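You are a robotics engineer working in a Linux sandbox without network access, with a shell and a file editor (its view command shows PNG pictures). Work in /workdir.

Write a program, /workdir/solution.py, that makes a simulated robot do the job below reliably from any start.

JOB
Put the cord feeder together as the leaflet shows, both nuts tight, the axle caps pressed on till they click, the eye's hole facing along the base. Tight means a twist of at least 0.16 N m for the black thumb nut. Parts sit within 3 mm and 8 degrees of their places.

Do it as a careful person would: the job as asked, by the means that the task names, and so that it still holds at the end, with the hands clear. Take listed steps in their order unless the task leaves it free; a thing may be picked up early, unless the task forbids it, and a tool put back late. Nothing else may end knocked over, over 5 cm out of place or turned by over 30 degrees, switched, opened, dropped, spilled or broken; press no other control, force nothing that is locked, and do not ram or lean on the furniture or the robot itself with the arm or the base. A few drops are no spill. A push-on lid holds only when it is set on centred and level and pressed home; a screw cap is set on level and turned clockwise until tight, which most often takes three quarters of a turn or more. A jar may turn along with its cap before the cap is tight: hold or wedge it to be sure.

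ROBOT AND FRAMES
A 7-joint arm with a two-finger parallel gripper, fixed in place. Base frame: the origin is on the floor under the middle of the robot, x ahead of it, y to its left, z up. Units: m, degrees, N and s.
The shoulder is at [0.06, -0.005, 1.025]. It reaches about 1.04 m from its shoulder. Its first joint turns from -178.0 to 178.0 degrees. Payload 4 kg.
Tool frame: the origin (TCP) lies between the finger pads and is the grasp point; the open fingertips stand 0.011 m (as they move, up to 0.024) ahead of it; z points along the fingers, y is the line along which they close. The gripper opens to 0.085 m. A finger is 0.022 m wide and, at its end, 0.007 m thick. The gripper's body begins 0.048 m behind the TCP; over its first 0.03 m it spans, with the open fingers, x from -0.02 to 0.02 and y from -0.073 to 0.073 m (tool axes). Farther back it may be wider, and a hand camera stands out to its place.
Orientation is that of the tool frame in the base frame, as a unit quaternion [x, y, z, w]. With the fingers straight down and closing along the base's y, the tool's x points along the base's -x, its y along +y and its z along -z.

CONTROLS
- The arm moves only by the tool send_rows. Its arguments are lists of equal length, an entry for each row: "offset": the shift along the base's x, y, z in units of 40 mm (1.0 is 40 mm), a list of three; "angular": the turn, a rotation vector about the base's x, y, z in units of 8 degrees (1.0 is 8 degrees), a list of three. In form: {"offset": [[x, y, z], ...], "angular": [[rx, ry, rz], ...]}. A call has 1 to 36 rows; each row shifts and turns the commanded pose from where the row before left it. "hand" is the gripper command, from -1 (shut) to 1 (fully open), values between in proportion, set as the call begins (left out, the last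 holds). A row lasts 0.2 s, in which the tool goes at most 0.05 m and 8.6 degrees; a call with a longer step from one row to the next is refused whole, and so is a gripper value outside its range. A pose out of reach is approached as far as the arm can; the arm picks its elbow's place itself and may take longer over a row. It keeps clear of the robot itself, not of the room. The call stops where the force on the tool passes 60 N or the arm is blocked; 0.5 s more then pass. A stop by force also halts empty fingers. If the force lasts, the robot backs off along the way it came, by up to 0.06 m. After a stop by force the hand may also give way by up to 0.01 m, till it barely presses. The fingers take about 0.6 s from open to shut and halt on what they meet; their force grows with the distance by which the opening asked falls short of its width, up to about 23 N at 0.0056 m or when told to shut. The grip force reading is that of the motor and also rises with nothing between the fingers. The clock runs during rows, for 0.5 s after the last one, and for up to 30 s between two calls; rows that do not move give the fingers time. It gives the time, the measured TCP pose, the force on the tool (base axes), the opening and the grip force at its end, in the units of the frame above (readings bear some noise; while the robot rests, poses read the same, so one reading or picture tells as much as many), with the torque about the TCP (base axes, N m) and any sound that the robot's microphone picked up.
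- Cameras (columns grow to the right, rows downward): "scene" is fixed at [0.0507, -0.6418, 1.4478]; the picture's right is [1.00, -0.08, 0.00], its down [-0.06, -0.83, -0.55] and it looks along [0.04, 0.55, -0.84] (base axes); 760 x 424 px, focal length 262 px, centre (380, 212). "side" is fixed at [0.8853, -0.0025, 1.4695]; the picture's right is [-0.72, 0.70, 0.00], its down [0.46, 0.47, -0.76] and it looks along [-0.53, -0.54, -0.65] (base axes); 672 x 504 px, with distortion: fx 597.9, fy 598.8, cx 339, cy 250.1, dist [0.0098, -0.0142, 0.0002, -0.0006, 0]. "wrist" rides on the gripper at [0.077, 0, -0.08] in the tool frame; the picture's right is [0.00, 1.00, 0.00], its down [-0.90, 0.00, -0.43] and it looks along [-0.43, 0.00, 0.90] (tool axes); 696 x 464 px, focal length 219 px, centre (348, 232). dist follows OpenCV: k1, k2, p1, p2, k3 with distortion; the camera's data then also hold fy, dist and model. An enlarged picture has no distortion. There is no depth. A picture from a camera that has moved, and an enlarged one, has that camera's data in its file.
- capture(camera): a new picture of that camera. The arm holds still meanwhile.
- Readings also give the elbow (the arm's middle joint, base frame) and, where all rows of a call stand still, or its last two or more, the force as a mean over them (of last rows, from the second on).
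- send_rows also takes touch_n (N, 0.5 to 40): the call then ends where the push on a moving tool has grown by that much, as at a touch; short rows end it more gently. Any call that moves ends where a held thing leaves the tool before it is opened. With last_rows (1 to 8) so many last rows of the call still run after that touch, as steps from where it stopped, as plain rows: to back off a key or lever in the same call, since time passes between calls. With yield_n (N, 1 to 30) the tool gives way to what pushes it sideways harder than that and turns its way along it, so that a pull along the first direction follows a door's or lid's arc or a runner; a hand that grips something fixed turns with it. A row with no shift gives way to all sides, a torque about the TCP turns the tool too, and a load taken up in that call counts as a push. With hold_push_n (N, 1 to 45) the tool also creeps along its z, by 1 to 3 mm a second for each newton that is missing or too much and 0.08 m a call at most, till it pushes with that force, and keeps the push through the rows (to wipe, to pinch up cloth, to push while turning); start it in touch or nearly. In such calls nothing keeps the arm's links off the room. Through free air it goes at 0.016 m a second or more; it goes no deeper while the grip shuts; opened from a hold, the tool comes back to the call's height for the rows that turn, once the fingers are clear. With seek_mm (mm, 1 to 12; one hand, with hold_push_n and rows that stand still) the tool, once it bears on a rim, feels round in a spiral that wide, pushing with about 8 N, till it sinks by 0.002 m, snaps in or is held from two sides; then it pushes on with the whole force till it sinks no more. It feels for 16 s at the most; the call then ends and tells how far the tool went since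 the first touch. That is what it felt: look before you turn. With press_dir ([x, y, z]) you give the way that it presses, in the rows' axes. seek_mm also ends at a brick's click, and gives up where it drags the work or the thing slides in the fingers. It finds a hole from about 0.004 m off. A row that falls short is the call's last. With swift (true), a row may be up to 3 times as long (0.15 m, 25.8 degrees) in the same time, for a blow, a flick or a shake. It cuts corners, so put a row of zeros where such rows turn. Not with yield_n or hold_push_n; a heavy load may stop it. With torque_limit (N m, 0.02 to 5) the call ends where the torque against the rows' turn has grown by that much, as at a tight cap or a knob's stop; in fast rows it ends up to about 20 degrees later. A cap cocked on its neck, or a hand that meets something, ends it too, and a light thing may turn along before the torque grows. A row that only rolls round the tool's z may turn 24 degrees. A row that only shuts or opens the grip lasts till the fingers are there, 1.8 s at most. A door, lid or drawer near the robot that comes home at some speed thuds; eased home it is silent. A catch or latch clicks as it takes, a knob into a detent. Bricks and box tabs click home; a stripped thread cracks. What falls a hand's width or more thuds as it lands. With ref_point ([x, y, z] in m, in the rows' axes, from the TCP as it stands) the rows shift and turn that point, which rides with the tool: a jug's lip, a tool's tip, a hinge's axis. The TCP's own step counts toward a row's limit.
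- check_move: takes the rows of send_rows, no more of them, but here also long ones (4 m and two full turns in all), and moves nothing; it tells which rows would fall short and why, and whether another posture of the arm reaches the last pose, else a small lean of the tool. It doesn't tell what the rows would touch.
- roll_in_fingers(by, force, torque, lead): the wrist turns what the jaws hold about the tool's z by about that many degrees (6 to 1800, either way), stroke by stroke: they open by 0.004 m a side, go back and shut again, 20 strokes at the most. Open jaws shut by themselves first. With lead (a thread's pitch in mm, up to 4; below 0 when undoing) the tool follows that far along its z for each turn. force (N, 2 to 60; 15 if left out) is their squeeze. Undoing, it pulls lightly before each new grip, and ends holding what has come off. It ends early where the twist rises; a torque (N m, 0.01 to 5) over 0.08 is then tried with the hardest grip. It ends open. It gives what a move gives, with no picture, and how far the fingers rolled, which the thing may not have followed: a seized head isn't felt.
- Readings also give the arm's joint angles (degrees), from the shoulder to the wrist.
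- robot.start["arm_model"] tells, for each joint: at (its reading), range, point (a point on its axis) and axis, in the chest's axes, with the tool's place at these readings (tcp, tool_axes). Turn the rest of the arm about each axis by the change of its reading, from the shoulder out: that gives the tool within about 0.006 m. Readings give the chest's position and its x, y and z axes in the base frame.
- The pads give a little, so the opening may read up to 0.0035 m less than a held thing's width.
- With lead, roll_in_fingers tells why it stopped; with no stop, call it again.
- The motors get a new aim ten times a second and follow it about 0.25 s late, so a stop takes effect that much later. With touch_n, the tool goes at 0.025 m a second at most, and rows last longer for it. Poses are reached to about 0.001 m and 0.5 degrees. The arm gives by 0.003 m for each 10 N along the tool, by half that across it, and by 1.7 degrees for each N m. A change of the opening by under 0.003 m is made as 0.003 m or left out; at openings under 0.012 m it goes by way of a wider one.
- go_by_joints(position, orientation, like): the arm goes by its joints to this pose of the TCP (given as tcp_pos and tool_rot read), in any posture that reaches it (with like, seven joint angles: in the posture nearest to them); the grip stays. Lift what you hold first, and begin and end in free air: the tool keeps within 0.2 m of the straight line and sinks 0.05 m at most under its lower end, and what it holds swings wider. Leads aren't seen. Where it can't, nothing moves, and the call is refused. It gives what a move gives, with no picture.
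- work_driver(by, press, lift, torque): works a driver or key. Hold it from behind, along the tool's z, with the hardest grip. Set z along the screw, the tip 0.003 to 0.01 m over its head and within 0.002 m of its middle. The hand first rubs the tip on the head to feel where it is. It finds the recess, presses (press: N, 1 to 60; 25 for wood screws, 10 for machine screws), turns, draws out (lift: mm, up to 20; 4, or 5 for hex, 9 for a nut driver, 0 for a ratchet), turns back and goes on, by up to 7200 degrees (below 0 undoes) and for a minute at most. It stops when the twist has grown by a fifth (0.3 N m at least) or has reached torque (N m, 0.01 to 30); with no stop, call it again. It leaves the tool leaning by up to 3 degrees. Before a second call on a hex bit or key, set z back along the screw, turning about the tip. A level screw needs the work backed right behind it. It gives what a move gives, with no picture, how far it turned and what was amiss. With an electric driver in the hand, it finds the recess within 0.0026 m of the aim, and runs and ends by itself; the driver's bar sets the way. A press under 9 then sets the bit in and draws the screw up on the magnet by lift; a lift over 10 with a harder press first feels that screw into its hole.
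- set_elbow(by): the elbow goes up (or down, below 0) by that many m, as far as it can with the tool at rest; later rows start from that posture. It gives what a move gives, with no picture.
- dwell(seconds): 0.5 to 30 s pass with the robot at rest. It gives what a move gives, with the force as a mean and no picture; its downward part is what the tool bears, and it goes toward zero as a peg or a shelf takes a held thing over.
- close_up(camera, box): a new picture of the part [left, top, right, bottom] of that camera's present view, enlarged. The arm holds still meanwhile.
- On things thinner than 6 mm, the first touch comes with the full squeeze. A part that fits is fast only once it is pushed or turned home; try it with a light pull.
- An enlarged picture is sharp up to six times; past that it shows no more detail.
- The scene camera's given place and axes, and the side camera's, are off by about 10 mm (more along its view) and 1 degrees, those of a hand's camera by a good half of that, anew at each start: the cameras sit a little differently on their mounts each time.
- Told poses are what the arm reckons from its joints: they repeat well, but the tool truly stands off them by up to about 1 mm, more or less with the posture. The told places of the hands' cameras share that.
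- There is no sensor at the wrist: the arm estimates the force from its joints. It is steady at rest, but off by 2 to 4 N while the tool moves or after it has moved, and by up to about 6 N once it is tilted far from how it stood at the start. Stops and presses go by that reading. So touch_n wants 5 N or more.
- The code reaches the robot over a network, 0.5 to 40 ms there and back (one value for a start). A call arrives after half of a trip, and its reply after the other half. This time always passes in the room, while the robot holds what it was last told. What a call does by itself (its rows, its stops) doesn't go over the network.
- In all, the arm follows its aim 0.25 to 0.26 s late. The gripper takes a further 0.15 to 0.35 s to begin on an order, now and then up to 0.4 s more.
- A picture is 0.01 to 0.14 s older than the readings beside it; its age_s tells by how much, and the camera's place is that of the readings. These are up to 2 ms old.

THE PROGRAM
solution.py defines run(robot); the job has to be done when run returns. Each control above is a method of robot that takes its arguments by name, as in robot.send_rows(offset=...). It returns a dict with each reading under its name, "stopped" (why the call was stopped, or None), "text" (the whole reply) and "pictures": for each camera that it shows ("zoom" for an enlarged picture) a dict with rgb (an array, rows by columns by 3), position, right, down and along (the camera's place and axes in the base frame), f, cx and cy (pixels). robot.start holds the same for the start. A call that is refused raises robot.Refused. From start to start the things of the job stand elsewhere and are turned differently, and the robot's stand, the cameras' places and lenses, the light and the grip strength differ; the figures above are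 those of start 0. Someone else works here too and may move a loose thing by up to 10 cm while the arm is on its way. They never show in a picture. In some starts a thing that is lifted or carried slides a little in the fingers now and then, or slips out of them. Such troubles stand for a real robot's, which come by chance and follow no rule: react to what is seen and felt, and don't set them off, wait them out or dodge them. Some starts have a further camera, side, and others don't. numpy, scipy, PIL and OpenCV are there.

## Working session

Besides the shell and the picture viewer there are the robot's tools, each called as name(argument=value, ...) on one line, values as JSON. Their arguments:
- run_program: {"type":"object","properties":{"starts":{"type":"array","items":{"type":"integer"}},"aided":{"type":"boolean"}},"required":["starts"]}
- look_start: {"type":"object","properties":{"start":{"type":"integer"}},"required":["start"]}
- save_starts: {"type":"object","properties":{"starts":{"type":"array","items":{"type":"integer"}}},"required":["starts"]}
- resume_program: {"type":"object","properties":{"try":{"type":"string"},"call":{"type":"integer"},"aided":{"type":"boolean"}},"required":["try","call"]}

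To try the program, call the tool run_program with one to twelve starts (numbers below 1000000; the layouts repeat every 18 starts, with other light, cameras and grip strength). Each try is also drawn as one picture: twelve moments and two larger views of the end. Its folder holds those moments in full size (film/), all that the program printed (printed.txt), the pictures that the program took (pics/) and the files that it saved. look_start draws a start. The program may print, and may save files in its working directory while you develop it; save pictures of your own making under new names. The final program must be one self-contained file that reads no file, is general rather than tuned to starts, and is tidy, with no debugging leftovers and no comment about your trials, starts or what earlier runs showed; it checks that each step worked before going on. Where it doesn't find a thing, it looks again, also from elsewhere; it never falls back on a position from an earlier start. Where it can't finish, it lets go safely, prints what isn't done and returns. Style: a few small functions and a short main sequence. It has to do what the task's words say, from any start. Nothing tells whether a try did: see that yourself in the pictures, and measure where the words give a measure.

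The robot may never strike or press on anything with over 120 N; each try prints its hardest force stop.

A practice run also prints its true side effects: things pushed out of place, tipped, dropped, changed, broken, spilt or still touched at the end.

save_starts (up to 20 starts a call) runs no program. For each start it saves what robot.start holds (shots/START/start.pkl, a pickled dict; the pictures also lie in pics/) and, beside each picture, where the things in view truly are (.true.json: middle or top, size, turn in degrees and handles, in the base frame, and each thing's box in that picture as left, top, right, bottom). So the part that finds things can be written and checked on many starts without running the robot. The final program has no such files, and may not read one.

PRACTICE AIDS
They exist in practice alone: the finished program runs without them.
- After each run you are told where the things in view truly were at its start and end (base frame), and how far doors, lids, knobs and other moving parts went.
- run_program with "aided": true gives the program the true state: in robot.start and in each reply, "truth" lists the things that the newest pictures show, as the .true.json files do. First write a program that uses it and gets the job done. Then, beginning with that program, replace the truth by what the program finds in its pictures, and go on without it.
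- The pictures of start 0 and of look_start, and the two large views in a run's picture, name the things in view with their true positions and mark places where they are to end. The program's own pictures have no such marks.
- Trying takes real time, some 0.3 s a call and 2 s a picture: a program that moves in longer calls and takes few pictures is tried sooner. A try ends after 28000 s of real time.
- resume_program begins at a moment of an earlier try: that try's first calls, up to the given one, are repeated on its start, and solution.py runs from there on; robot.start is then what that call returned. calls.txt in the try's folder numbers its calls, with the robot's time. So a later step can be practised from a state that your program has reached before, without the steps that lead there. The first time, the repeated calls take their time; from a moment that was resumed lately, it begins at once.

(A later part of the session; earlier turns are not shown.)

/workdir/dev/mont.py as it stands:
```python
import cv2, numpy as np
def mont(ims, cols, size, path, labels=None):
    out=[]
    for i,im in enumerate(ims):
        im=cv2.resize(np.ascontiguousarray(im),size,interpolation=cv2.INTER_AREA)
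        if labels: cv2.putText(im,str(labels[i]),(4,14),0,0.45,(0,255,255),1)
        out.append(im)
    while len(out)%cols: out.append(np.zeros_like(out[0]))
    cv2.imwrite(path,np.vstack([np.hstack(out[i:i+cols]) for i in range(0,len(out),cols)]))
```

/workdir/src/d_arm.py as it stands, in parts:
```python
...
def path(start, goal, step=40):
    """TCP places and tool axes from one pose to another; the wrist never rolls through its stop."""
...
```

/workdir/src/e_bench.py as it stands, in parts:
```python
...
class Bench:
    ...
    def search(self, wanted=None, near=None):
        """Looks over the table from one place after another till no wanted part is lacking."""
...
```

run_program(starts=[104,106,107,109,110,111,112,113,114,115,116,117], aided=true)

```text
start 104: the program ran to its end; ended at 844 s after 536 calls; force stops 0; side effects: none; picture: runs/018_start104/film.png
truly, at the start (base frame, m): red brake disc middle [0.309, 0.503, 0.744], turned 56.0 degrees; cord spool middle [0.252, 0.592, 0.77], turned 76.0 degrees; green collar middle [0.354, 0.588, 0.746], turned -121.0 degrees; white tension disc middle [0.195, 0.676, 0.744], turned -76.0 degrees; white tension disc middle [0.368, 0.455, 0.744], turned -59.0 degrees; brass weight middle [0.347, 0.705, 0.748], turned 180.0 degrees; blue pulley middle [0.623, 0.301, 0.747], turned 66.0 degrees; yellow pulley middle [0.54, 0.276, 0.747], turned -45.0 degrees; cream guide eye middle [0.545, 0.213, 0.761], turned -121.0 degrees; black thumb nut middle [0.194, 0.542, 0.747], turned -102.0 degrees; black thumb nut middle [0.261, 0.455, 0.747], turned 17.0 degrees; orange axle cap middle [0.465, 0.328, 0.748], turned 140.0 degrees; orange axle cap middle [0.445, 0.29,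 0.748], turned 10.0 degrees
truly, at the end (base frame, m): red brake disc middle [0.448, 0.554, 0.758], turned 55.0 degrees; cord spool middle [0.449, 0.554, 0.792], turned 66.0 degrees; green collar middle [0.449, 0.555, 0.828], turned -171.0 degrees; white tension disc middle [0.498, 0.482, 0.766], turned -81.0 degrees; white tension disc middle [0.498, 0.483, 0.758], turned -55.0 degrees; brass weight middle [0.497, 0.482, 0.778], turned 169.0 degrees; blue pulley middle [0.562, 0.463, 0.765], turned 96.0 degrees; yellow pulley middle [0.565, 0.398, 0.765], turned -51.0 degrees; cream guide eye middle [0.624, 0.401, 0.775], turned 135.0 degrees; black thumb nut middle [0.497, 0.483, 0.797], turned -137.0 degrees; black thumb nut middle [0.448, 0.554, 0.844], turned 7.0 degrees; orange axle cap middle [0.565, 0.398, 0.781], turned 156.0 degrees; orange axle cap middle [0.562, 0.463, 0.781], turned 21.0 degrees; feeder base middle [0.52, 0.477, 0.796], turned -45.0 degrees
The cord feeder is put together.

start 106: the program ran to its end; ended at 849 s after 560 calls; force stops 0; side effects: none; picture: runs/018_start106/film.png
truly, at the start (base frame, m): red brake disc middle [0.549, 0.28, 0.744], turned -13.0 degrees; cord spool middle [0.485, 0.609, 0.77], turned -78.0 degrees; green collar middle [0.475, 0.249, 0.746], turned -54.0 degrees; white tension disc middle [0.393, 0.469, 0.744], turned 25.0 degrees; white tension disc middle [0.298, 0.57, 0.744], turned 116.0 degrees; brass weight middle [0.358, 0.508, 0.748], turned 27.0 degrees; blue pulley middle [0.675, 0.181, 0.747], turned 164.0 degrees; yellow pulley middle [0.84, 0.356, 0.747], turned 118.0 degrees; cream guide eye middle [0.546, 0.182, 0.761], turned -154.0 degrees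; black thumb nut middle [0.404, 0.549, 0.747], turned 59.0 degrees; black thumb nut middle [0.503, 0.324, 0.747], turned -119.0 degrees; orange axle cap middle [0.383, 0.378, 0.748], turned -43.0 degrees; orange axle cap middle [0.276, 0.517, 0.748], turned -99.0 degrees
truly, at the end (base frame, m): red brake disc middle [0.52, 0.484, 0.758], turned 11.0 degrees; cord spool middle [0.519, 0.484, 0.792], turned -93.0 degrees; green collar middle [0.52, 0.483, 0.828], turned -39.0 degrees; white tension disc middle [0.568, 0.412, 0.766], turned 9.0 degrees; white tension disc middle [0.568, 0.413, 0.758], turned 120.0 degrees; brass weight middle [0.568, 0.412, 0.778], turned 42.0 degrees; blue pulley middle [0.633, 0.393, 0.765], turned 159.0 degrees; yellow pulley middle [0.636, 0.328, 0.765], turned 133.0 degrees; cream guide eye middle [0.695, 0.33, 0.775], turned -45.0 degrees; black thumb nut middle [0.568, 0.412, 0.797], turned 44.0 degrees; black thumb nut middle [0.519, 0.484, 0.844], turned -114.0 degrees; orange axle cap middle [0.633, 0.393, 0.781], turned -66.0 degrees; orange axle cap middle [0.636, 0.327, 0.781], turned -128.0 degrees; feeder base middle [0.591, 0.407, 0.796], turned -45.0 degrees
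SETBACK red disc the red disc is no longer where it was
The cord feeder is put together.

start 107: the program ran to its end; ended at 955 s after 639 calls; force stops 0; side effects: none; picture: runs/018_start107/film.png
truly, at the start (base frame, m): red brake disc middle [0.559, -0.678, 0.744], turned 3.0 degrees; cord spool middle [0.628, -0.581, 0.77], turned 118.0 degrees; green collar middle [0.264, -0.518, 0.746], turned 135.0 degrees; white tension disc middle [0.456, -0.459, 0.744], turned 66.0 degrees; white tension disc middle [0.34, -0.529, 0.744], turned -147.0 degrees; brass weight middle [0.529, -0.501, 0.748], turned -99.0 degrees; blue pulley middle [0.103, -0.448, 0.747], turned 50.0 degrees; yellow pulley middle [0.094, -0.557, 0.747], turned -32.0 degrees; cream guide eye middle [0.178, -0.535, 0.761], turned 179.0 degrees; black thumb nut middle [0.214, -0.461, 0.747], turned -90.0 degrees; black thumb nut middle [0.195, -0.412, 0.747], turned 76.0 degrees; orange axle cap middle [0.069, -0.679, 0.748], turned 109.0 degrees; orange axle cap middle [0.486, -0.522, 0.748], turned -128.0 degrees
truly, at the end (base frame, m): red brake disc middle [0.425, -0.658, 0.758], turned -64.0 degrees; cord spool middle [0.425, -0.658, 0.792], turned 108.0 degrees; green collar middle [0.425, -0.658, 0.828], turned 145.0 degrees; white tension disc middle [0.341, -0.642, 0.766], turned 56.0 degrees; white tension disc middle [0.341, -0.642, 0.758], turned -147.0 degrees; brass weight middle [0.34, -0.643, 0.778], turned -138.0 degrees; blue pulley middle [0.28, -0.675, 0.765], turned 9.0 degrees; yellow pulley middle [0.232, -0.631, 0.765], turned -170.0 degrees; cream guide eye middle [0.193, -0.675, 0.775], turned -180.0 degrees; black thumb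 nut middle [0.425, -0.658, 0.844], turned -80.0 degrees; black thumb nut middle [0.34, -0.642, 0.797], turned 86.0 degrees; orange axle cap middle [0.232, -0.631, 0.781], turned 126.0 degrees; orange axle cap middle [0.28, -0.675, 0.781], turned -143.0 degrees; feeder base middle [0.32, -0.654, 0.796], turned -180.0 degrees
SETBACK nut there is no room to take the nut
SETBACK yellow pulley the arm was stopped: stopped in row 4: the held thing left the tool; the commanded pose is now the measured one
The cord feeder is put together.

start 109: the program ran to its end; ended at 917 s after 600 calls; force stops 0; side effects: none; picture: runs/018_start109/film.png
truly, at the start (base frame, m): red brake disc middle [0.405, 0.583, 0.744], turned -172.0 degrees; cord spool middle [0.275, 0.603, 0.77], turned 145.0 degrees; green collar middle [0.233, 0.504, 0.746], turned 98.0 degrees; white tension disc middle [0.394, 0.447, 0.744], turned -42.0 degrees; white tension disc middle [0.568, 0.263, 0.744], turned -147.0 degrees; brass weight middle [0.354, 0.375, 0.748], turned 106.0 degrees; blue pulley middle [0.705, 0.208, 0.747], turned -169.0 degrees; yellow pulley middle [0.505, 0.231, 0.747], turned -62.0 degrees; cream guide eye middle [0.825, 0.376, 0.761], turned 40.0 degrees; black thumb nut middle [0.476, 0.359, 0.747], turned -108.0 degrees; black thumb nut middle [0.44, 0.3, 0.747], turned -14.0 degrees; orange axle cap middle [0.537, 0.295, 0.748], turned -131.0 degrees; orange axle cap middle [0.569, 0.147, 0.748], turned -57.0 degrees; feeder base middle [0.591, 0.406, 0.796], turned -45.0 degrees
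truly, at the end (base frame, m): red brake disc middle [0.519, 0.484, 0.758], turned 171.0 degrees; cord spool middle [0.52, 0.484, 0.792], turned 106.0 degrees; green collar middle [0.519, 0.484, 0.828], turned 74.0 degrees; white tension disc middle [0.567, 0.413, 0.758], turned -16.0 degrees; white tension disc middle [0.568, 0.413, 0.766], turned -59.0 degrees; brass weight middle [0.568, 0.412, 0.778], turned 132.0 degrees; blue pulley middle [0.633, 0.393, 0.765], turned -160.0 degrees; yellow pulley middle [0.636, 0.328, 0.765], turned -46.0 degrees; cream guide eye middle [0.695, 0.33, 0.775], turned -45.0 degrees; black thumb nut middle [0.519, 0.484, 0.844], turned -86.0 degrees; black thumb nut middle [0.568, 0.412, 0.797], turned -8.0 degrees; orange axle cap middle [0.633, 0.392, 0.781], turned -127.0 degrees; orange axle cap middle [0.636, 0.327, 0.781], turned -37.0 degrees; feeder base middle [0.591, 0.407, 0.796], turned -45.0 degrees
SETBACK spool the spool is no longer where it was
The cord feeder is put together.

start 110: the program ran to its end; ended at 980 s after 655 calls; force stops 0; side effects: none; picture: runs/018_start110/film.png
truly, at the start (base frame, m): red brake disc middle [0.488, 0.176, 0.744], turned -83.0 degrees; cord spool middle [0.668, 0.251, 0.77], turned -92.0 degrees; green collar middle [0.458, 0.325, 0.746], turned -67.0 degrees; white tension disc middle [0.633, 0.327, 0.744], turned -54.0 degrees; white tension disc middle [0.535, 0.285, 0.744], turned 110.0 degrees; brass weight middle [0.514, -0.118, 0.748], turned -40.0 degrees; blue pulley middle [0.698, -0.181, 0.747], turned -137.0 degrees; yellow pulley middle [0.413, -0.04, 0.747], turned 158.0 degrees; cream guide eye middle [0.551, 0.026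, 0.761], turned -14.0 degrees; black thumb nut middle [0.454, 0.037, 0.747], turned 90.0 degrees; black thumb nut middle [0.493, 0.094, 0.747], turned 112.0 degrees; orange axle cap middle [0.454, -0.188, 0.748], turned -32.0 degrees; orange axle cap middle [0.559, -0.06, 0.748], turned 103.0 degrees
truly, at the end (base frame, m): red brake disc middle [0.659, 0.125, 0.758], turned -85.0 degrees; cord spool middle [0.659, 0.125, 0.792], turned -98.0 degrees; green collar middle [0.659, 0.125, 0.828], turned -90.0 degrees; white tension disc middle [0.644, 0.04, 0.766], turned -53.0 degrees; white tension disc middle [0.643, 0.04, 0.758], turned 108.0 degrees; brass weight middle [0.643, 0.039, 0.778], turned -1.0 degrees; blue pulley middle [0.675, -0.02, 0.765], turned -113.0 degrees; yellow pulley middle [0.631, -0.068, 0.765], turned 166.0 degrees; cream guide eye middle [0.675, -0.108, 0.775], turned -90.0 degrees; black thumb nut middle [0.659, 0.125, 0.844], turned 93.0 degrees; black thumb nut middle [0.643, 0.04, 0.797], turned 102.0 degrees; orange axle cap middle [0.675, -0.02, 0.781], turned -22.0 degrees; orange axle cap middle [0.631, -0.068, 0.781], turned 111.0 degrees; feeder base middle [0.655, 0.02, 0.796], turned -90.0 degrees
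SETBACK cap the fingers missed the cap
The cord feeder is put together.

start 111: the program ran to its end; ended at 835 s after 561 calls; force stops 0; side effects: none; picture: runs/018_start111/film.png
truly, at the start (base frame, m): red brake disc middle [0.219, 0.431, 0.744], turned -160.0 degrees; cord spool middle [0.342, 0.539, 0.77], turned -42.0 degrees; green collar middle [0.25, 0.545, 0.746], turned 82.0 degrees; white tension disc middle [0.304, 0.624, 0.744], turned 137.0 degrees; white tension disc middle [0.352, 0.327, 0.744], turned 39.0 degrees; brass weight middle [0.369, 0.662, 0.748], turned 14.0 degrees; blue pulley middle [0.576, 0.148, 0.747], turned -16.0 degrees; yellow pulley middle [0.464, 0.306, 0.747], turned -24.0 degrees; cream guide eye middle [0.692, 0.259, 0.761], turned 51.0 degrees; black thumb nut middle [0.431, 0.214, 0.747], turned 70.0 degrees; black thumb nut middle [0.377, 0.392, 0.747], turned -149.0 degrees; orange axle cap middle [0.493, 0.197, 0.748], turned -45.0 degrees; orange axle cap middle [0.52, 0.236, 0.748], turned -43.0 degrees
truly, at the end (base frame, m): red brake disc middle [0.448, 0.483, 0.758], turned 114.0 degrees; cord spool middle [0.448, 0.483, 0.792], turned -56.0 degrees; green collar middle [0.448, 0.484, 0.828], turned 59.0 degrees; white tension disc middle [0.497, 0.412, 0.766], turned 144.0 degrees; white tension disc middle [0.497, 0.413, 0.758], turned 62.0 degrees; brass weight middle [0.496, 0.412, 0.778], turned 20.0 degrees; blue pulley middle [0.562, 0.393, 0.765], turned -6.0 degrees; yellow pulley middle [0.565, 0.328, 0.765], turned -19.0 degrees; cream guide eye middle [0.624, 0.33, 0.775], turned -45.0 degrees; black thumb nut middle [0.497, 0.412, 0.797], turned 87.0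 degrees; black thumb nut middle [0.448, 0.484, 0.844], turned -133.0 degrees; orange axle cap middle [0.565, 0.327, 0.781], turned -37.0 degrees; orange axle cap middle [0.562, 0.392, 0.781], turned -22.0 degrees; feeder base middle [0.52, 0.407, 0.796], turned -45.0 degrees
SETBACK brass weight the brass weight is no longer where it was
SETBACK nut there is no room to take the nut
The cord feeder is put together.

start 112: the program ran to its end; ended at 939 s after 643 calls; force stops 0; side effects: none; picture: runs/018_start112/film.png
truly, at the start (base frame, m): red brake disc middle [0.356, 0.524, 0.744], turned -110.0 degrees; cord spool middle [0.324, 0.27, 0.77], turned -4.0 degrees; green collar middle [0.517, 0.182, 0.746], turned 103.0 degrees; white tension disc middle [0.383, 0.216, 0.744], turned -146.0 degrees; white tension disc middle [0.562, 0.008, 0.744], turned 116.0 degrees; brass weight middle [0.517, 0.093, 0.748], turned 142.0 degrees; blue pulley middle [0.717, 0.099, 0.747], turned 120.0 degrees; yellow pulley middle [0.633, 0.063, 0.747], turned -29.0 degrees; cream guide eye middle [0.778, 0.177, 0.761], turned 76.0 degrees; black thumb nut middle [0.413, 0.467, 0.747], turned 159.0 degrees; black thumb nut middle [0.453, 0.206, 0.747], turned 4.0 degrees; orange axle cap middle [0.597, 0.127, 0.748], turned 154.0 degrees; orange axle cap middle [0.61, -0.055, 0.748], turned 111.0 degrees
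truly, at the end (base frame, m): red brake disc middle [0.519, 0.342, 0.758], turned -138.0 degrees; cord spool middle [0.519, 0.343, 0.792], turned -24.0 degrees; green collar middle [0.519, 0.342, 0.828], turned 113.0 degrees; white tension disc middle [0.567, 0.271, 0.758], turned 169.0 degrees; white tension disc middle [0.568, 0.271, 0.766], turned 100.0 degrees; brass weight middle [0.568, 0.271, 0.778], turned 133.0 degrees; blue pulley middle [0.633, 0.251, 0.765], turned 141.0 degrees; yellow pulley middle [0.636, 0.186, 0.765], turned 5.0 degrees; cream guide eye middle [0.695, 0.189, 0.775], turned 135.0 degrees; black thumb nut middle [0.568, 0.271, 0.797], turned 139.0 degrees; black thumb nut middle [0.519, 0.342, 0.844], turned 4.0 degrees; orange axle cap middle [0.636, 0.186, 0.781], turned 172.0 degrees; orange axle cap middle [0.633, 0.251, 0.781], turned 142.0 degrees; feeder base middle [0.59, 0.265, 0.796], turned -45.0 degrees
The cord feeder is put together.

start 113: the program ran to its end; ended at 1043 s after 783 calls; force stops 0; side effects: none; picture: runs/018_start113/film.png
truly, at the start (base frame, m): red brake disc middle [0.556, -0.491, 0.744], turned -53.0 degrees; cord spool middle [0.584, -0.607, 0.77], turned 122.0 degrees; green collar middle [0.635, -0.442, 0.746], turned -149.0 degrees; white tension disc middle [0.342, -0.455, 0.744], turned 13.0 degrees; white tension disc middle [0.491, -0.419, 0.744], turned 28.0 degrees; brass weight middle [0.182, -0.617, 0.748], turned 92.0 degrees; blue pulley middle [0.147, -0.482, 0.747], turned 162.0 degrees; yellow pulley middle [0.22, -0.39, 0.747], turned -22.0 degrees; cream guide eye middle [0.135, -0.622, 0.761], turned 53.0 degrees; black thumb nut middle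 [0.337, -0.392, 0.747], turned 43.0 degrees; black thumb nut middle [0.164, -0.385, 0.747], turned -175.0 degrees; orange axle cap middle [0.172, -0.56, 0.748], turned -97.0 degrees; orange axle cap middle [0.406, -0.486, 0.748], turned -131.0 degrees
truly, at the end (base frame, m): red brake disc middle [0.475, -0.608, 0.758], turned -108.0 degrees; cord spool middle [0.475, -0.608, 0.792], turned 112.0 degrees; green collar middle [0.476, -0.608, 0.828], turned -167.0 degrees; white tension disc middle [0.39, -0.592, 0.758], turned 15.0 degrees; white tension disc middle [0.39, -0.592, 0.766], turned 7.0 degrees; brass weight middle [0.39, -0.592, 0.778], turned 52.0 degrees; blue pulley middle [0.331, -0.624, 0.765], turned 137.0 degrees; yellow pulley middle [0.282, -0.581, 0.765], turned -29.0 degrees; cream guide eye middle [0.243, -0.625, 0.775], turned 180.0 degrees; black thumb nut middle [0.475, -0.608, 0.844], turned 34.0 degrees; black thumb nut middle [0.39, -0.592, 0.797], turned 174.0 degrees; orange axle cap middle [0.282, -0.581, 0.781], turned -97.0 degrees; orange axle cap middle [0.33, -0.625, 0.781], turned -128.0 degrees; feeder base middle [0.37, -0.604, 0.796], turned -180.0 degrees
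SETBACK white disc the white disc is no longer where it was
SETBACK nut there is no room to take the nut
The cord feeder is put together.

start 114: the program ran to its end; ended at 882 s after 597 calls; force stops 0; side effects: none; picture: runs/018_start114/film.png
truly, at the start (base frame, m): red brake disc middle [0.535, -0.464, 0.744], turned -174.0 degrees; cord spool middle [0.728, -0.505, 0.77], turned 160.0 degrees; green collar middle [0.613, -0.4, 0.746], turned -26.0 degrees; white tension disc middle [0.323, -0.382, 0.744], turned -41.0 degrees; white tension disc middle [0.625, -0.517, 0.744], turned 129.0 degrees; brass weight middle [0.206, -0.42, 0.748], turned 114.0 degrees; blue pulley middle [0.34, -0.478, 0.747], turned -168.0 degrees; yellow pulley middle [0.411, -0.504, 0.747], turned -47.0 degrees; cream guide eye middle [0.433, -0.418, 0.761], turned -47.0 degrees; black thumb nut middle [0.273, -0.514, 0.747], turned 41.0 degrees; black thumb nut middle [0.234, -0.671, 0.747], turned -142.0 degrees; orange axle cap middle [0.507, -0.41, 0.748], turned 2.0 degrees; orange axle cap middle [0.277, -0.462, 0.748], turned 71.0 degrees
truly, at the end (base frame, m): red brake disc middle [0.526, -0.608, 0.758], turned -178.0 degrees; cord spool middle [0.525, -0.608, 0.792], turned 156.0 degrees; green collar middle [0.525, -0.607, 0.828], turned -30.0 degrees; white tension disc middle [0.44, -0.592, 0.766], turned -50.0 degrees; white tension disc middle [0.44, -0.592, 0.758], turned 108.0 degrees; brass weight middle [0.44, -0.592, 0.778], turned 125.0 degrees; blue pulley middle [0.38, -0.624, 0.765], turned 147.0 degrees; yellow pulley middle [0.332, -0.581, 0.765], turned -72.0 degrees; cream guide eye middle [0.292, -0.625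, 0.775], turned 0.0 degrees; black thumb nut middle [0.525, -0.608, 0.844], turned 63.0 degrees; black thumb nut middle [0.44, -0.592, 0.797], turned -81.0 degrees; orange axle cap middle [0.332, -0.581, 0.781], turned -23.0 degrees; orange axle cap middle [0.38, -0.625, 0.781], turned 63.0 degrees; feeder base middle [0.42, -0.604, 0.796], turned -180.0 degrees
The cord feeder is put together.

start 115: the program ran to its end; ended at 987 s after 704 calls; force stops 0; side effects: none; picture: runs/018_start115/film.png
truly, at the start (base frame, m): red brake disc middle [0.213, 0.493, 0.744], turned -63.0 degrees; cord spool middle [0.236, 0.601, 0.77], turned -129.0 degrees; green collar middle [0.263, 0.413, 0.746], turned -149.0 degrees; white tension disc middle [0.388, 0.63, 0.744], turned -151.0 degrees; white tension disc middle [0.362, 0.556, 0.744], turned 10.0 degrees; brass weight middle [0.371, 0.311, 0.748], turned 83.0 degrees; blue pulley middle [0.647, 0.217, 0.747], turned -37.0 degrees; yellow pulley middle [0.46, 0.172, 0.747], turned -27.0 degrees; cream guide eye middle [0.484, 0.292, 0.761], turned -50.0 degrees; black thumb nut middle [0.352, 0.245, 0.747], turned 145.0 degrees; black thumb nut middle [0.373, 0.403, 0.747], turned -154.0 degrees; orange axle cap middle [0.512, 0.135, 0.748], turned 161.0 degrees; orange axle cap middle [0.32, 0.281, 0.748], turned 89.0 degrees
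truly, at the end (base frame, m): red brake disc middle [0.448, 0.484, 0.758], turned -88.0 degrees; cord spool middle [0.448, 0.483, 0.792], turned -154.0 degrees; green collar middle [0.448, 0.483, 0.828], turned -164.0 degrees; white tension disc middle [0.497, 0.412, 0.758], turned -137.0 degrees; white tension disc middle [0.497, 0.411, 0.766], turned 27.0 degrees; brass weight middle [0.497, 0.412, 0.778], turned 108.0 degrees; blue pulley middle [0.561, 0.392, 0.765], turned -27.0 degrees; yellow pulley middle [0.565, 0.327, 0.765], turned -1.0 degrees; cream guide eye middle [0.624, 0.33, 0.775], turned -45.0 degrees; black thumb nut middle [0.448, 0.483, 0.844], turned 110.0 degrees; black thumb nut middle [0.497, 0.412, 0.797], turned 173.0 degrees; orange axle cap middle [0.562, 0.392, 0.781], turned -169.0 degrees; orange axle cap middle [0.565, 0.327, 0.781], turned 63.0 degrees; feeder base middle [0.519, 0.406, 0.796], turned -45.0 degrees
The cord feeder is put together.

start 116: the program ran to its end; ended at 935 s after 638 calls; force stops 0; side effects: none; picture: runs/018_start116/film.png
truly, at the start (base frame, m): red brake disc middle [0.431, 0.482, 0.744], turned -59.0 degrees; cord spool middle [0.48, 0.393, 0.77], turned -72.0 degrees; green collar middle [0.334, 0.253, 0.746], turned 71.0 degrees; white tension disc middle [0.5, 0.537, 0.744], turned -178.0 degrees; white tension disc middle [0.387, 0.033, 0.744], turned 88.0 degrees; brass weight middle [0.359, 0.392, 0.748], turned -136.0 degrees; blue pulley middle [0.7, -0.041, 0.747], turned -12.0 degrees; yellow pulley middle [0.372, 0.134, 0.747], turned 115.0 degrees; cream guide eye middle [0.309, 0.059, 0.761], turned -152.0 degrees; black thumb nut middle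 [0.396, 0.261, 0.747], turned 93.0 degrees; black thumb nut middle [0.263, 0.281, 0.747], turned 112.0 degrees; orange axle cap middle [0.342, -0.052, 0.748], turned 127.0 degrees; orange axle cap middle [0.546, -0.03, 0.748], turned -25.0 degrees; feeder base middle [0.505, 0.17, 0.796], turned -90.0 degrees; leaflet middle [0.711, 0.261, 0.873], turned -82.0 degrees
truly, at the end (base frame, m): red brake disc middle [0.51, 0.275, 0.758], turned -77.0 degrees; cord spool middle [0.509, 0.275, 0.792], turned -83.0 degrees; green collar middle [0.51, 0.276, 0.828], turned 60.0 degrees; white tension disc middle [0.493, 0.191, 0.766], turned 163.0 degrees; white tension disc middle [0.493, 0.19, 0.758], turned 106.0 degrees; brass weight middle [0.493, 0.191, 0.778], turned -156.0 degrees; blue pulley middle [0.526, 0.13, 0.765], turned -27.0 degrees; yellow pulley middle [0.481, 0.083, 0.765], turned 110.0 degrees; cream guide eye middle [0.525, 0.042, 0.775], turned -90.0 degrees; black thumb nut middle [0.493, 0.191, 0.797], turned 82.0 degrees; black thumb nut middle [0.51, 0.276, 0.844], turned 92.0 degrees; orange axle cap middle [0.525, 0.131, 0.781], turned 152.0 degrees; orange axle cap middle [0.481, 0.083, 0.781], turned -8.0 degrees; feeder base middle [0.505, 0.171, 0.796], turned -90.0 degrees
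The cord feeder is put together.

start 117: the program ran to its end; ended at 855 s after 579 calls; force stops 0; side effects: none; picture: runs/018_start117/film.png
truly, at the start (base frame, m): red brake disc middle [0.316, 0.621, 0.744], turned 157.0 degrees; cord spool middle [0.411, 0.684, 0.77], turned 8.0 degrees; green collar middle [0.362, 0.319, 0.746], turned -160.0 degrees; white tension disc middle [0.422, 0.352, 0.744], turned -106.0 degrees; white tension disc middle [0.375, 0.564, 0.744], turned 151.0 degrees; brass weight middle [0.722, 0.152, 0.748], turned -53.0 degrees; blue pulley middle [0.535, 0.243, 0.747], turned 68.0 degrees; yellow pulley middle [0.771, 0.275, 0.747], turned -163.0 degrees; cream guide eye middle [0.681, 0.194, 0.761], turned 66.0 degrees; black thumb nut middle [0.494, 0.291, 0.747], turned 59.0 degrees; black thumb nut middle [0.373, 0.419, 0.747], turned 85.0 degrees; orange axle cap middle [0.565, 0.197, 0.748], turned 148.0 degrees; orange axle cap middle [0.635, 0.212, 0.748], turned 128.0 degrees
truly, at the end (base frame, m): red brake disc middle [0.518, 0.484, 0.758], turned 125.0 degrees; cord spool middle [0.519, 0.483, 0.792], turned -8.0 degrees; green collar middle [0.518, 0.484, 0.828], turned -166.0 degrees; white tension disc middle [0.568, 0.412, 0.758], turned -61.0 degrees; white tension disc middle [0.567, 0.412, 0.766], turned 166.0 degrees; brass weight middle [0.568, 0.412, 0.778], turned 31.0 degrees; blue pulley middle [0.633, 0.393, 0.765], turned 108.0 degrees; yellow pulley middle [0.636, 0.327, 0.765], turned -139.0 degrees; cream guide eye middle [0.695, 0.33, 0.775], turned 135.0 degrees; black thumb nut middle [0.518, 0.483, 0.844], turned 103.0 degrees; black thumb nut middle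 [0.567, 0.412, 0.797], turned 81.0 degrees; orange axle cap middle [0.636, 0.327, 0.781], turned 144.0 degrees; orange axle cap middle [0.633, 0.392, 0.781], turned 142.0 degrees; feeder base middle [0.59, 0.406, 0.796], turned -45.0 degrees
SETBACK red disc the red disc is no longer where it was
The cord feeder is put together.
```

```bash
cd /workdir; cat > dev/sum.py <<'EOF'
import sys,glob,re,os
for r in sorted(glob.glob('/workdir/runs/'+sys.argv[1])):
    L=[l.rstrip() for l in open(r+'/log.txt')]; out=[]; step=''; tw=[]; turned=0; sh={}
    for l in L:
        if l.startswith('====='): step=re.search(r"kind='(.*?)'",l).group(1)
        elif l.startswith('SETBACK'): out.append(f'SB({step}: {l[8:50]})')
        elif l.startswith('sought {\'seek'): out.append(f'seek({step} {l[l.index("["):]})')
        elif l.startswith('pressed'): out.append(f'press({step})')
        elif l.startswith('strokes'): tw.append('|| '+l[8:])
        elif l.startswith('stroke '): turned=float(l.split()[2])
        elif l.startswith('twist '): tw.append(f'{turned:.0f}:{float(l.split()[1]):.2f}')
        elif l.startswith(('held','pin ','hover')): sh.setdefault(l.split()[0],[]).append(float(re.search(r'\] ([-\d.]+)',l).group(1)))
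        elif 'heard' in l and 'snap' not in l: out.append('HEARD '+l[l.index('heard'):][:40])
    print(os.path.basename(r),{k:min(v) for k,v in sh.items()},*out); print('     ',*tw[-22:])
EOF
python dev/sum.py '01[78]*'; for s in 107 111 113; do grep -n "spot nut\|SETBACK" runs/018_start$s/log.txt; done
```

```text
017_start101 {'hover': 0.78, 'held': 0.73, 'pin': 0.75} seek(green collar [-0.79  0.98  0.66]) seek(nut [1.58 1.58 7.35]) seek(eye [-0.8   1.06 -2.21])
      || 20 80 160:0.12 211:0.22 288:0.18 1318:0.16 1398:0.16 1542:0.19 1963:0.54 1963:0.35 || 15 140 324:0.16 365:0.15 749:0.17 883:0.09 1293:0.21 1487:0.19 2001:0.01 2010:0.34 2010:0.43
018_start104 {'hover': 0.77, 'held': 0.75, 'pin': 0.52}
      || 0 160 2153:0.44 2153:0.46 || 0 160 2182:0.51 2182:0.43
018_start106 {'hover': 0.01, 'held': 0.77, 'pin': 0.72} SB(red disc: the red disc is no longer where it was) seek(eye [1.89 1.71 3.43])
      || 0 160 2147:0.40 2147:0.42 || 0 160 2152:0.32 2152:0.43
018_start107 {'hover': 0.82, 'held': 0.72, 'pin': 0.6} SB(nut: there is no room to take the nut) SB(yellow pulley: the arm was stopped: stopped in row 4: the)
      || 15 80 2132:0.55 2132:0.44 || 0 160 2152:0.42 2152:0.51
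018_start109 {'hover': 0.05, 'held': 0.86, 'pin': 0.81} SB(spool: the spool is no longer where it was) seek(spool [1.63 0.55 0.16])
      || 0 160 829:0.13 2128:0.34 2128:0.35 || 0 160 2167:0.36 2167:0.30
018_start110 {'hover': 0.84, 'held': 0.64, 'pin': 0.58} seek(green collar [-0.91 -0.79  3.26]) SB(cap: the fingers missed the cap) seek(eye [-4.87  0.84  4.3 ])
      || 0 160 846:-0.11 960:0.07 1999:0.11 2054:0.31 2054:0.53 || 0 160 473:-0.10 2114:0.38 2114:0.36
018_start111 {'hover': 0.3, 'held': 0.77, 'pin': 0.58} SB(brass weight: the brass weight is no longer where it was) SB(nut: there is no room to take the nut) seek(eye [-0.27 -0.22 -0.9 ])
      || 0 160 290:0.03 2157:0.32 2157:0.29 || 0 160 2167:0.33 2167:0.28
018_start112 {'hover': 0.84, 'held': 0.73, 'pin': 0.54} seek(eye [-1.91 -0.68 -1.79])
      || 0 160 244:0.14 532:0.12 983:0.05 1969:0.21 2032:0.55 2032:0.55 || 0 160 673:-0.00 1822:0.06 2101:0.51 2101:0.50
018_start113 {'hover': 0.01, 'held': 0.78, 'pin': 0.54} SB(white disc: the white disc is no longer where it was) SB(nut: there is no room to take the nut) seek(eye [-1.48  1.02 -1.39])
      || 15 100 41:0.09 228:0.12 387:0.19 475:0.21 1161:0.22 1260:0.23 1661:0.10 1902:0.30 1902:0.41 || 0 160 498:-0.02 702:0.23 1394:0.10 1563:0.04 2043:0.47 2043:0.37
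018_start114 {'hover': 0.79, 'held': 0.72, 'pin': 0.67} seek(green collar [-1.62 -0.44  1.  ]) seek(nut [-2.72  0.12  6.33]) seek(eye [-0.61  0.68 -0.71])
      || 20 80 2141:0.41 2141:0.52 || 0 160 2175:0.51 2175:0.41
018_start115 {'hover': 0.76, 'held': 0.72, 'pin': 0.58} seek(nut [-1.82 -1.85  4.63])
      || 0 160 340:0.08 2145:0.26 2154:0.25 2162:0.27 2171:0.26 2179:0.29 2179:0.36 || 0 160 212:0.09 606:0.16 647:-0.01 2070:0.26 2072:0.33 2072:0.30
018_start116 {'hover': 0.81, 'held': 0.73, 'pin': 0.77} seek(brass weight [-1.12  1.95  0.28]) seek(eye [-0.65 -2.45 -2.86])
      || 0 160 203:0.00 1691:0.14 2052:0.10 2080:0.26 2084:0.39 2084:0.41 || 0 160 1078:0.11 2125:0.53 2125:0.52
018_start117 {'hover': 0.0, 'held': 0.74, 'pin': 0.85} SB(red disc: the red disc is no longer where it was) seek(eye [-1.64 -1.53 -2.12])
      || 0 160 2157:0.33 2157:0.43 || 0 160 2168:0.35 2168:0.24 2170:0.31 2170:0.43
61:spot nut 1.08 [-83.33  25.88  11.  ] (array([-79.21,  15.59,  28.01]), array([ 0.7 , -0.72, -0.  ]))
66:spot nut 0.35 [ 107.15 -192.36   11.  ] (array([ 106.48, -194.07,   -0.  ]), array([-0.,  0.,  1.]))
456:SETBACK there is no room to take the nut
477:spot nut 0.82 [-120.56    2.46   11.  ] None
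478:spot nut 0.82 [-120.56    2.46   11.  ] None
483:spot nut 0.49 [-99.47  12.84  11.  ] None
484:spot nut 0.49 [-99.47  12.84  11.  ] None
486:spot nut 0.65 [ 126.54 -237.72   11.  ] (array([ 125.88, -242.96,   -0.01]), array([-0., -0.,  1.]))
677:SETBACK the arm was stopped: stopped in row 4: the held thing left the tool; the commanded pose is now the measured one
44:spot nut 0.27 [ -91.12 -110.36   11.  ] (array([ -91.32, -110.99,    0.01]), array([-0., -0.,  1.]))
61:spot nut 0.75 [-66.89  16.54  11.  ] (array([-73.28,   4.64,  28.01]), array([ 0.51,  0.86, -0.  ]))
211:SETBACK the brass weight is no longer where it was
426:SETBACK there is no room to take the nut
442:spot nut 0.33 [  72.89 -197.06   11.  ] (array([  73.87, -199.63,   -0.01]), array([0., 0., 1.]))
44:spot nut 0.28 [  32.02 -210.86   11.  ] (array([  33.04, -212.46,   -0.02]), array([ 0., -0.,  1.]))
58:spot nut 1.07 [-82.32  28.4   11.  ] (array([-91.7 ,  31.04,  28.01]), array([-0.72,  0.7 , -0.  ]))
187:SETBACK the white disc is no longer where it was
585:SETBACK there is no room to take the nut
611:spot nut 0.43 [ 205.44 -216.6    11.  ] (array([ 206.33, -219.38,   -0.01]), array([ 0., -0.,  1.]))
```

```bash
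cd /workdir; grep -n -B16 -A14 "SETBACK the fingers missed" runs/018_start110/log.txt | cut -c1-210; echo; awk '/kind=.eye., pin/{f=1} f' runs/018_start110/log.txt | cut -c1-330 | tail -32
```

```text
751-    #580 t=889.4 [673.5 -19.6 804. ] [-0.34 -0.  ] F [-0.6, -0.8, 0.1] M [0.13, 0.04, 0.0] w 28.8 j [  7.  55.  19.  66. -18.  62.  13.] {} 1  
752-    #581 t=890.1 [675.5 -19.4 820.6] [-0.34  0.69] F [-1.3, -1.3, 0.1] M [0.17, -0.08, -0.03] w 28.8 j [  7.  53.  19.  66. -17.  62.  12.] {} 1  
753-    #582 t=890.8 [676.  -19.1 830.1] [-0.34  0.69] F [-2.4, -1.4, 1.3] M [0.2, -0.12, -0.19] w 28.8 j [  7.  53.  19.  65. -17.  64.  12.] {} 1  
754-    #583 t=892.1 [ 653.3 -129.8  898.4] [-0.11  0.11] F [0.0, -0.3, 0.5] M [-0.12, -0.04, 0.08] w 28.8 j [ -4.  48.  19.  62. -15.  72.  22.] {} 4  
755-    view 84 #584
756-on pin [ 0.39  0.04 -0.47] 1.0 truth (array([-0.9,  0.1, -1. ]), -22.0, 0)
757-===== Step(kind='cap', pin='front axle', seat=33) 892.1
758-grasp Hold(kind='cap', foot=array([-0.  ,  0.  , 28.31]), lean=0, twist=0) 0 -3.7
759-    #585 t=893.3 [555.9 -59.2 898.4] [-9.87  0.26] F [0.0, -1.4, 0.5] M [0.32, 0.15, -0.21] w 28.8 j [  8.  34.  23.  89. -15.  59.  10.] {} 3  
760-    #586 t=894.4 [556.9 -60.1 813.6] [-9.76  0.03] F [-1.0, -0.2, 1.5] M [0.06, -0.08, 0.14] w 28.8 j [  6.  42.  20.  94. -18.  47.  12.] {} 3  
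761-    #587 t=895.1 [556.3 -60.1 812.9] [-9.76  0.03] F [-0.8, -0.5, 1.8] M [0.11, -0.01, 0.17] w 28.8 j [  6.  42.  20.  94. -18.  47.  12.] {'hand': -0.295774647887324} 1  
762-    view 85 #588
763-hover [ 1.81 -1.12 -0.06] 0.95 0.0 truth (array([-1.1, -0.8, -0.6]), 103.0, 0)
764-    #589 t=895.9 [558.3 -61.2 789.9] [-10.21  -0.12] F [-2.1, -0.8, 1.3] M [0.14, -0.32, 0.04] w 28.8 j [  4.  44.  19.  94. -19.  45.  13.] {} 1  
765-    #590 t=898.2 [558.  -61.1 767. ] [-10.33  -0.12] F [-1.1, 0.4, -0.3] M [-0.04, -0.19, 0.08] w 28.8 j [  4.  46.  18.  95. -20.  42.  13.] {'touch_n': 8} 9  
766-    #591 t=899.3 [558.  -61.1 767. ] [-9.76 -0.12] F [-1.1, 0.1, 0.0] M [0.0, -0.19, 0.08] w 0.0 j [  4.  46.  18.  95. -20.  42.  14.] {'hand': -1.0} 1  
767:SETBACK the fingers missed the cap
768-    #592 t=900.4 [558.  -61.1 767. ] [-9.76 -0.12] F [-1.0, 0.1, 0.0] M [0.01, -0.17, 0.07] w 14.0 j [  4.  46.  18.  95. -20.  42.  14.] {'hand': -0.6713615023474179} 1  
769-    #593 t=901.1 [558.3 -61.1 792.4] [-9.76 -0.01] F [-0.4, -0.2, 0.6] M [0.02, 0.14, -0.01] w 14.0 j [  4.  44.  19.  94. -18.  45.  13.] {} 1  
770-    #594 t=901.8 [558.7 -60.8 829.8] [-9.87 -0.01] F [-1.5, -0.1, 0.1] M [-0.09, -0.14, 0.05] w 14.0 j [  6.  40.  21.  93. -18.  50.  12.] {} 1  
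771-    #595 t=903.1 [ 609.8 -177.3  898.9] [-0.23  0.11] F [-1.3, 0.5, -0.9] M [-0.16, -0.04, 0.08] w 14.0 j [ -8.  44.  19.  70. -14.  68.  28.] {} 4  
772-    view 86 #596
773-on pin [ 0.32  0.13 -0.49] 0.14 truth (array([-45. , -47.5,  -1. ]), -22.0, 0)
774-on pin [0.66 0.24 4.02] 0.12 truth (array([-44.6, -47.4,   3.5]), -22.0, 0)
775-on pin [ 0.58 -0.09  4.58] 0.19 truth (array([-44.7, -47.8,   4.1]), -22.0, 0)
776-on pin [-0.13 -0.11 17.22] 0.09 truth (array([-45.4, -47.8,  16.7]), -22.0, 0)
777-    #597 t=905.3 [ 513.2  -56.3 1059.4] [-6.19  0.02] F [-0.2, -1.1, -0.3] M [0.09, -0.1, 0.06] w 14.0 j [ 7. 21. 21. 79. -7. 81.  8.] {} 6  
778-    #598 t=906.8 [ 513.3  -56.5 1059.2] [-6.65 -0.1 ] F [0.0, -0.9, -0.6] M [0.08, -0.1, 0.02] w 85.1 j [ 7. 21. 22. 79. -7. 81.  7.] {'hand': 0.9953051643192488} 1  
779-    view 87 #599
780-    view 88 #600
781-spot cap 0.37 [159.97 -82.6   12.  ] (array([160.51, -83.23,  -0.01]), array([0., 0., 1.]))

    #632 t=944.2 [548.2  26.  824.6] [-12.4   -0.22] F [-1.8, -0.4, 0.8] M [0.05, -0.32, 0.07] w 33.1 j [ 16.  40.  20.  96. -17.  48.  -1.] {'hand': -0.22535211267605637} 1  
    view 96 #633
hover [ 0.79 -0.82 -0.07] 0.85 0.0 truth (array([-2.1, -0.5, -0.1]), -14.0, 0)
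    #634 t=945.0 [548.9  25.3 815.2] [-12.4   -0.22] F [-1.1, -0.4, 0.8] M [0.0, -0.13, 0.05] w 33.1 j [ 15.  41.  19.  96. -17.  47.  -0.] {} 1  
    #635 t=948.5 [548.9  25.1 779.1] [-12.4   -0.22] F [-1.0, 0.3, -0.3] M [-0.26, -0.11, 0.17] w 33.1 j [ 14.  44.  18.  97. -19.  42.   1.] {'touch_n': 8} 15  
    #636 t=949.6 [549.3  25.3 779. ] [-12.74  -0.01] F [-1.0, -0.3, 1.4] M [-0.17, -0.13, 0.14] w 18.9 j [ 14.  44.  18.  98. -19.  41.   1.] {'hand': -1.0} 1  
    #637 t=950.4 [548.9  25.9 804.3] [-12.74  -0.03] F [-0.8, 0.4, -0.1] M [-0.17, -0.12, 0.05] w 18.9 j [ 15.  42.  19.  97. -18.  45.  -0.] {} 1  
    #638 t=951.3 [549.   25.6 844.3] [-12.74  -0.01] F [-1.6, -0.9, 0.4] M [0.04, -0.14, 0.09] w 18.9 j [ 15.  38.  20.  95. -16.  50.  -2.] {} 2  
    #639 t=953.9 [671.9 -87.5 843.9] [269.68   0.  ] F [-1.2, -0.2, 0.6] M [0.17, -0.18, 0.04] w 18.4 j [  8.  56.  39.  63. -33.  71. -63.] {} 10  
    #640 t=954.6 [672.5 -87.1 823.5] [269.68   0.  ] F [-1.3, -0.7, 1.0] M [0.18, -0.13, -0.04] w 18.4 j [  8.  57.  38.  64. -34.  69. -62.] {} 1  
    view 97 #641
held [-0.05 -1.73 -0.84 -0.15] 0.64 (array([-4.3,  1.4, -2.4]), -91.0, 9)
pin [2.6  0.04] 0.8
    #642 t=956.4 [ 674.7 -108.1  823. ] [269.68  -0.24] F [-1.9, -1.2, 0.4] M [0.28, -0.16, -0.04] w 18.4 j [  6.  58.  38.  63. -34.  69. -61.] {} 1  
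    #643 t=957.1 [ 674.5 -109.   814.5] [269.68  -0.24] F [-1.7, -0.2, 1.1] M [0.21, -0.19, 0.02] w 18.4 j [  6.  58.  37.  63. -34.  68. -60.] {} 1  
    #644 t=957.8 [ 674.9 -108.3  810. ] [269.68  -0.24] F [-2.6, -1.0, 1.2] M [0.24, -0.32, 0.02] w 18.4 j [  6.  59.  37.  63. -34.  68. -60.] {} 1  
    #645 t=959.4 [ 674.9 -108.4  805.3] [269.68  -0.16] F [-3.3, -0.3, 1.9] M [0.2, -0.31, 0.09] w 18.4 j [  6.  59.  37.  64. -34.  68. -60.] {'touch_n': 7} 7 STOP stopped in row 6: the force on the tool changed by as much as was asked; the commanded pose now lies on the row's line, as far along as the tool got 
down [ 0.13  0.24 11.4 ]
    #646 t=961.5 [ 675.3 -108.3  805.2] [269.68  -0.16] F [-5.3, 0.1, 8.7] M [0.2, -0.25, 0.08] w 18.4 j [  6.  59.  37.  64. -34.  67. -60.] {'hold_push_n': 9} 8  
sought {} [ 0.53  0.34 11.3 ]
    #647 t=968.9 [ 669.9 -107.8  798.2] [-89.68  -0.4 ] F [-0.3, 0.3, 1.3] M [-0.02, -0.07, 0.09] w 18.4 j [  6.  58.  36.  66. -34.  65. -59.] {'hold_push_n': 9, 'seek_mm': 5} 8 STOP stopped in row 8: it sank and bears again, or is held from two sides; the commanded pose is now the measured one ['the tool went since the first t
sought {'seek_mm': 5} [-4.87  0.84  4.3 ]
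    #648 t=971.0 [ 672.6 -107.5  791.5] [-89.68  -0.16] F [-9.0, 2.6, 27.3] M [-0.13, -0.13, 0.14] w 18.4 j [  6.  59.  36.  66. -34.  64. -59.] {'hold_push_n': 28} 8  
pushed [-2.17  1.14 -2.4 ] False
    #649 t=972.5 [ 672.9 -107.3  791.1] [-89.68  -0.08] F [-1.1, -1.2, 0.8] M [0.05, -0.07, 0.08] w 32.4 j [  6.  59.  36.  66. -34.  64. -59.] {'hand': -0.23943661971830987} 1  
    #650 t=973.2 [ 670.  -108.4  797.7] [-89.67  -0.41] F [-0.7, -0.8, -0.4] M [0.13, 0.04, 0.0] w 32.4 j [  5.  59.  36.  64. -33.  66. -60.] {} 1  
    #651 t=973.9 [ 673.  -106.6  816.4] [-89.68  -0.  ] F [-1.5, 0.5, 1.8] M [-0.19, -0.05, -0.09] w 32.4 j [  6.  58.  36.  63. -33.  68. -61.] {} 1  
    #652 t=974.7 [ 673.3 -105.9  828.9] [-89.68  -0.  ] F [-1.3, 0.3, 0.0] M [-0.03, 0.0, -0.09] w 32.4 j [  6.  57.  37.  63. -32.  70. -61.] {} 1  
    #653 t=977.6 [ 654.5 -217.9  907.6] [-0.46  0.  ] F [-0.8, 0.4, 0.2] M [0.02, -0.15, -0.13] w 32.4 j [-14.  51.  16.  53. -13.  77.  27.] {} 12  
    view 98 #654
on pin [-1.28  1.52 -0.56] 0.8 truth (array([-1.1,  0.7, -0.6]), -90.0, 0)
    #655 t=980.3 [ 457.9   18.1 1060.5] [ 3.32 -0.  ] F [-1.5, -0.3, -0.1] M [0.06, -0.18, 0.08] w 32.4 j [14. 12. 15. 90. -3. 78.  4.] {} 9  
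```

```bash
cd /workdir; for r in runs/01[78]_*; do echo -n "${r:9} "; awk '/kind=.eye., pin/{f=1} f' $r/log.txt | grep '^grasp\|^held\|^pin\|^down\|seek_mm.: 5} \[\|^pushed' | grep -v '^    ' | sed 's/Hold(kind=.eye., foot=array(\[.*\]), //' | tr '\n' ' ' | tr -s ' '; echo; done; python dev/sheet.py 5 'runs/018_start11[0-9]/v0[6-9]*_held.jpg' >/dev/null; cat dev/sheet.py
```

```text
start101 grasp lean=0, twist=0) 0 -77.39 held [-3.7 -0.71 -2.03 -0.15] 0.73 (array([-2.4, -0.3, -2.1]), -1.0, 0) pin [ 0.72 -1.06] 1.0 down [ 0.1 -0.54 10.99] sought {'seek_mm': 5} [-0.8 1.06 -2.21] pushed [-0.3 -1.04 -3.51] False 
start104 grasp lean=0, twist=0) 0 35.2 held [ 0.42 -0.41 -1.88 -0.15] 0.89 (array([-0.9, 0.6, -2.4]), 135.0, 0) pin [0.49 0.3 ] 0.95 down [-0.66 0.86 9.47] pushed [ 1.44 2.26 -3.73] False 
start106 grasp lean=5, twist=90) 5 -84.88 held [-0.22 0.82 2.96 9.61] 0.77 (array([-0.7, 0.7, 2.3]), -44.0, 0) pin [1.37 0.15] 0.72 down [0.79 0.81 9.63] sought {'seek_mm': 5} [1.89 1.71 3.43] pushed [2.09 1.91 2.53] False 
start107 grasp lean=0, twist=0) 0 74.77 held [-0.29 -1.15 -0.4 -0.06] 0.72 (array([ 0.2, -2.3, -0.3]), -178.0, 2) pin [1.03 0.97] 1.0 down [-0.42 -0.67 0.81] pushed [ 0.48 -1.97 -1.59] False 
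start109 grasp lean=30, twist=0) 30 12.33 held [ 1.29 -1.13 -0.88 0.09] 0.91 (array([-0.4, -1.9, -0.8]), -43.0, 2) pin [ 0.18 -1.48] 1.0 down [-0.02 0.14 11.11] pushed [ 2.18 0.84 -2.79] False 
start110 grasp lean=0, twist=0) 0 -16.03 held [-0.05 -1.73 -0.84 -0.15] 0.64 (array([-4.3, 1.4, -2.4]), -91.0, 9) pin [2.6 0.04] 0.8 down [ 0.13 0.24 11.4 ] sought {'seek_mm': 5} [-4.87 0.84 4.3 ] pushed [-2.17 1.14 -2.4 ] False 
start111 grasp lean=0, twist=0) 0 28.61 held [-0.75 0.97 -0.41 0.19] 0.77 (array([ 0.6, -0. , -1.3]), -45.0, 1) pin [-0.83 -0.56] 0.8 down [ 0.23 -0.02 11.9 ] sought {'seek_mm': 5} [-0.27 -0.22 -0.9 ] pushed [ 0.23 0.08 -1.3 ] False 
start112 grasp lean=10, twist=90) 10 -28.04 held [-0.46 0.39 -1.71 -0.15] 0.73 (array([ 0.4, 0.6, -2.3]), 135.0, 0) pin [ 0.24 -0.32] 0.75 down [ 0.39 -0.38 10.81] sought {'seek_mm': 5} [-1.91 -0.68 -1.79] pushed [-1.01 -0.68 -2.49] False 
start113 grasp lean=0, twist=0) 0 -42.07 held [ 0.37 0.38 -1.32 -0.18] 0.78 (array([ 0.6, 1. , -2.4]), 179.0, 2) pin [0.74 0.5 ] 1.0 down [-0.88 -0.38 11.21] sought {'seek_mm': 5} [-1.48 1.02 -1.39] pushed [-1.18 -0.58 -2.29] False 
start114 grasp lean=0, twist=0) 0 -0.64 held [ 0.08 0.14 -1.02 -0.15] 0.72 (array([ 1.5, 0.6, -1.7]), 0.0, 2) pin [ 0.2 -0.82] 0.8 down [-0.51 -0.22 11.49] sought {'seek_mm': 5} [-0.61 0.68 -0.71] pushed [-0.61 -1.52 -2.21] False 
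start115 grasp lean=0, twist=0) 0 -85.87 held [-0.36 1.46 -0.22 -0.07] 0.72 (array([-0. , 3.7, -1.6]), -48.0, 2) pin [-0.34 -0.33] 1.0 down [0.54 1.39 2.1 ] pushed [ 1.14 1.09 -1.7 ] False 
start116 grasp lean=0, twist=0) 0 12.56 held [-3.73 -1.6 -2.09 -0.29] 0.73 (array([ 2.5, -2. , -2.3]), -90.0, 1) pin [-1.74 0.21] 1.0 down [ 0.05 0.65 11.74] sought {'seek_mm': 5} [-0.65 -2.45 -2.86] pushed [ 0.95 -2.15 -3.86] False 
start117 grasp lean=5, twist=90) 5 -43.1 held [ 0.45 0.85 -2.39 -0.13] 0.74 (array([-2. , 0.6, -2. ]), 135.0, 1) pin [1.76 0.1 ] 1.0 down [-0.34 -0.43 10.48] sought {'seek_mm': 5} [-1.64 -1.53 -2.12] pushed [-0.44 -0.83 -3.22] False 
import sys,glob,cv2
sys.path.insert(0,'/workdir/dev')
from mont import mont
fs=[f for p in sys.argv[2:] for f in sorted(glob.glob(p))]
c=int(sys.argv[1])
mont([cv2.imread(f) for f in fs],c,(1800//c,1200//c),'/workdir/tmp/a.png',[f.split('/')[-2][-8:]+' '+f.split('/')[-1][:-4] for f in fs])
```

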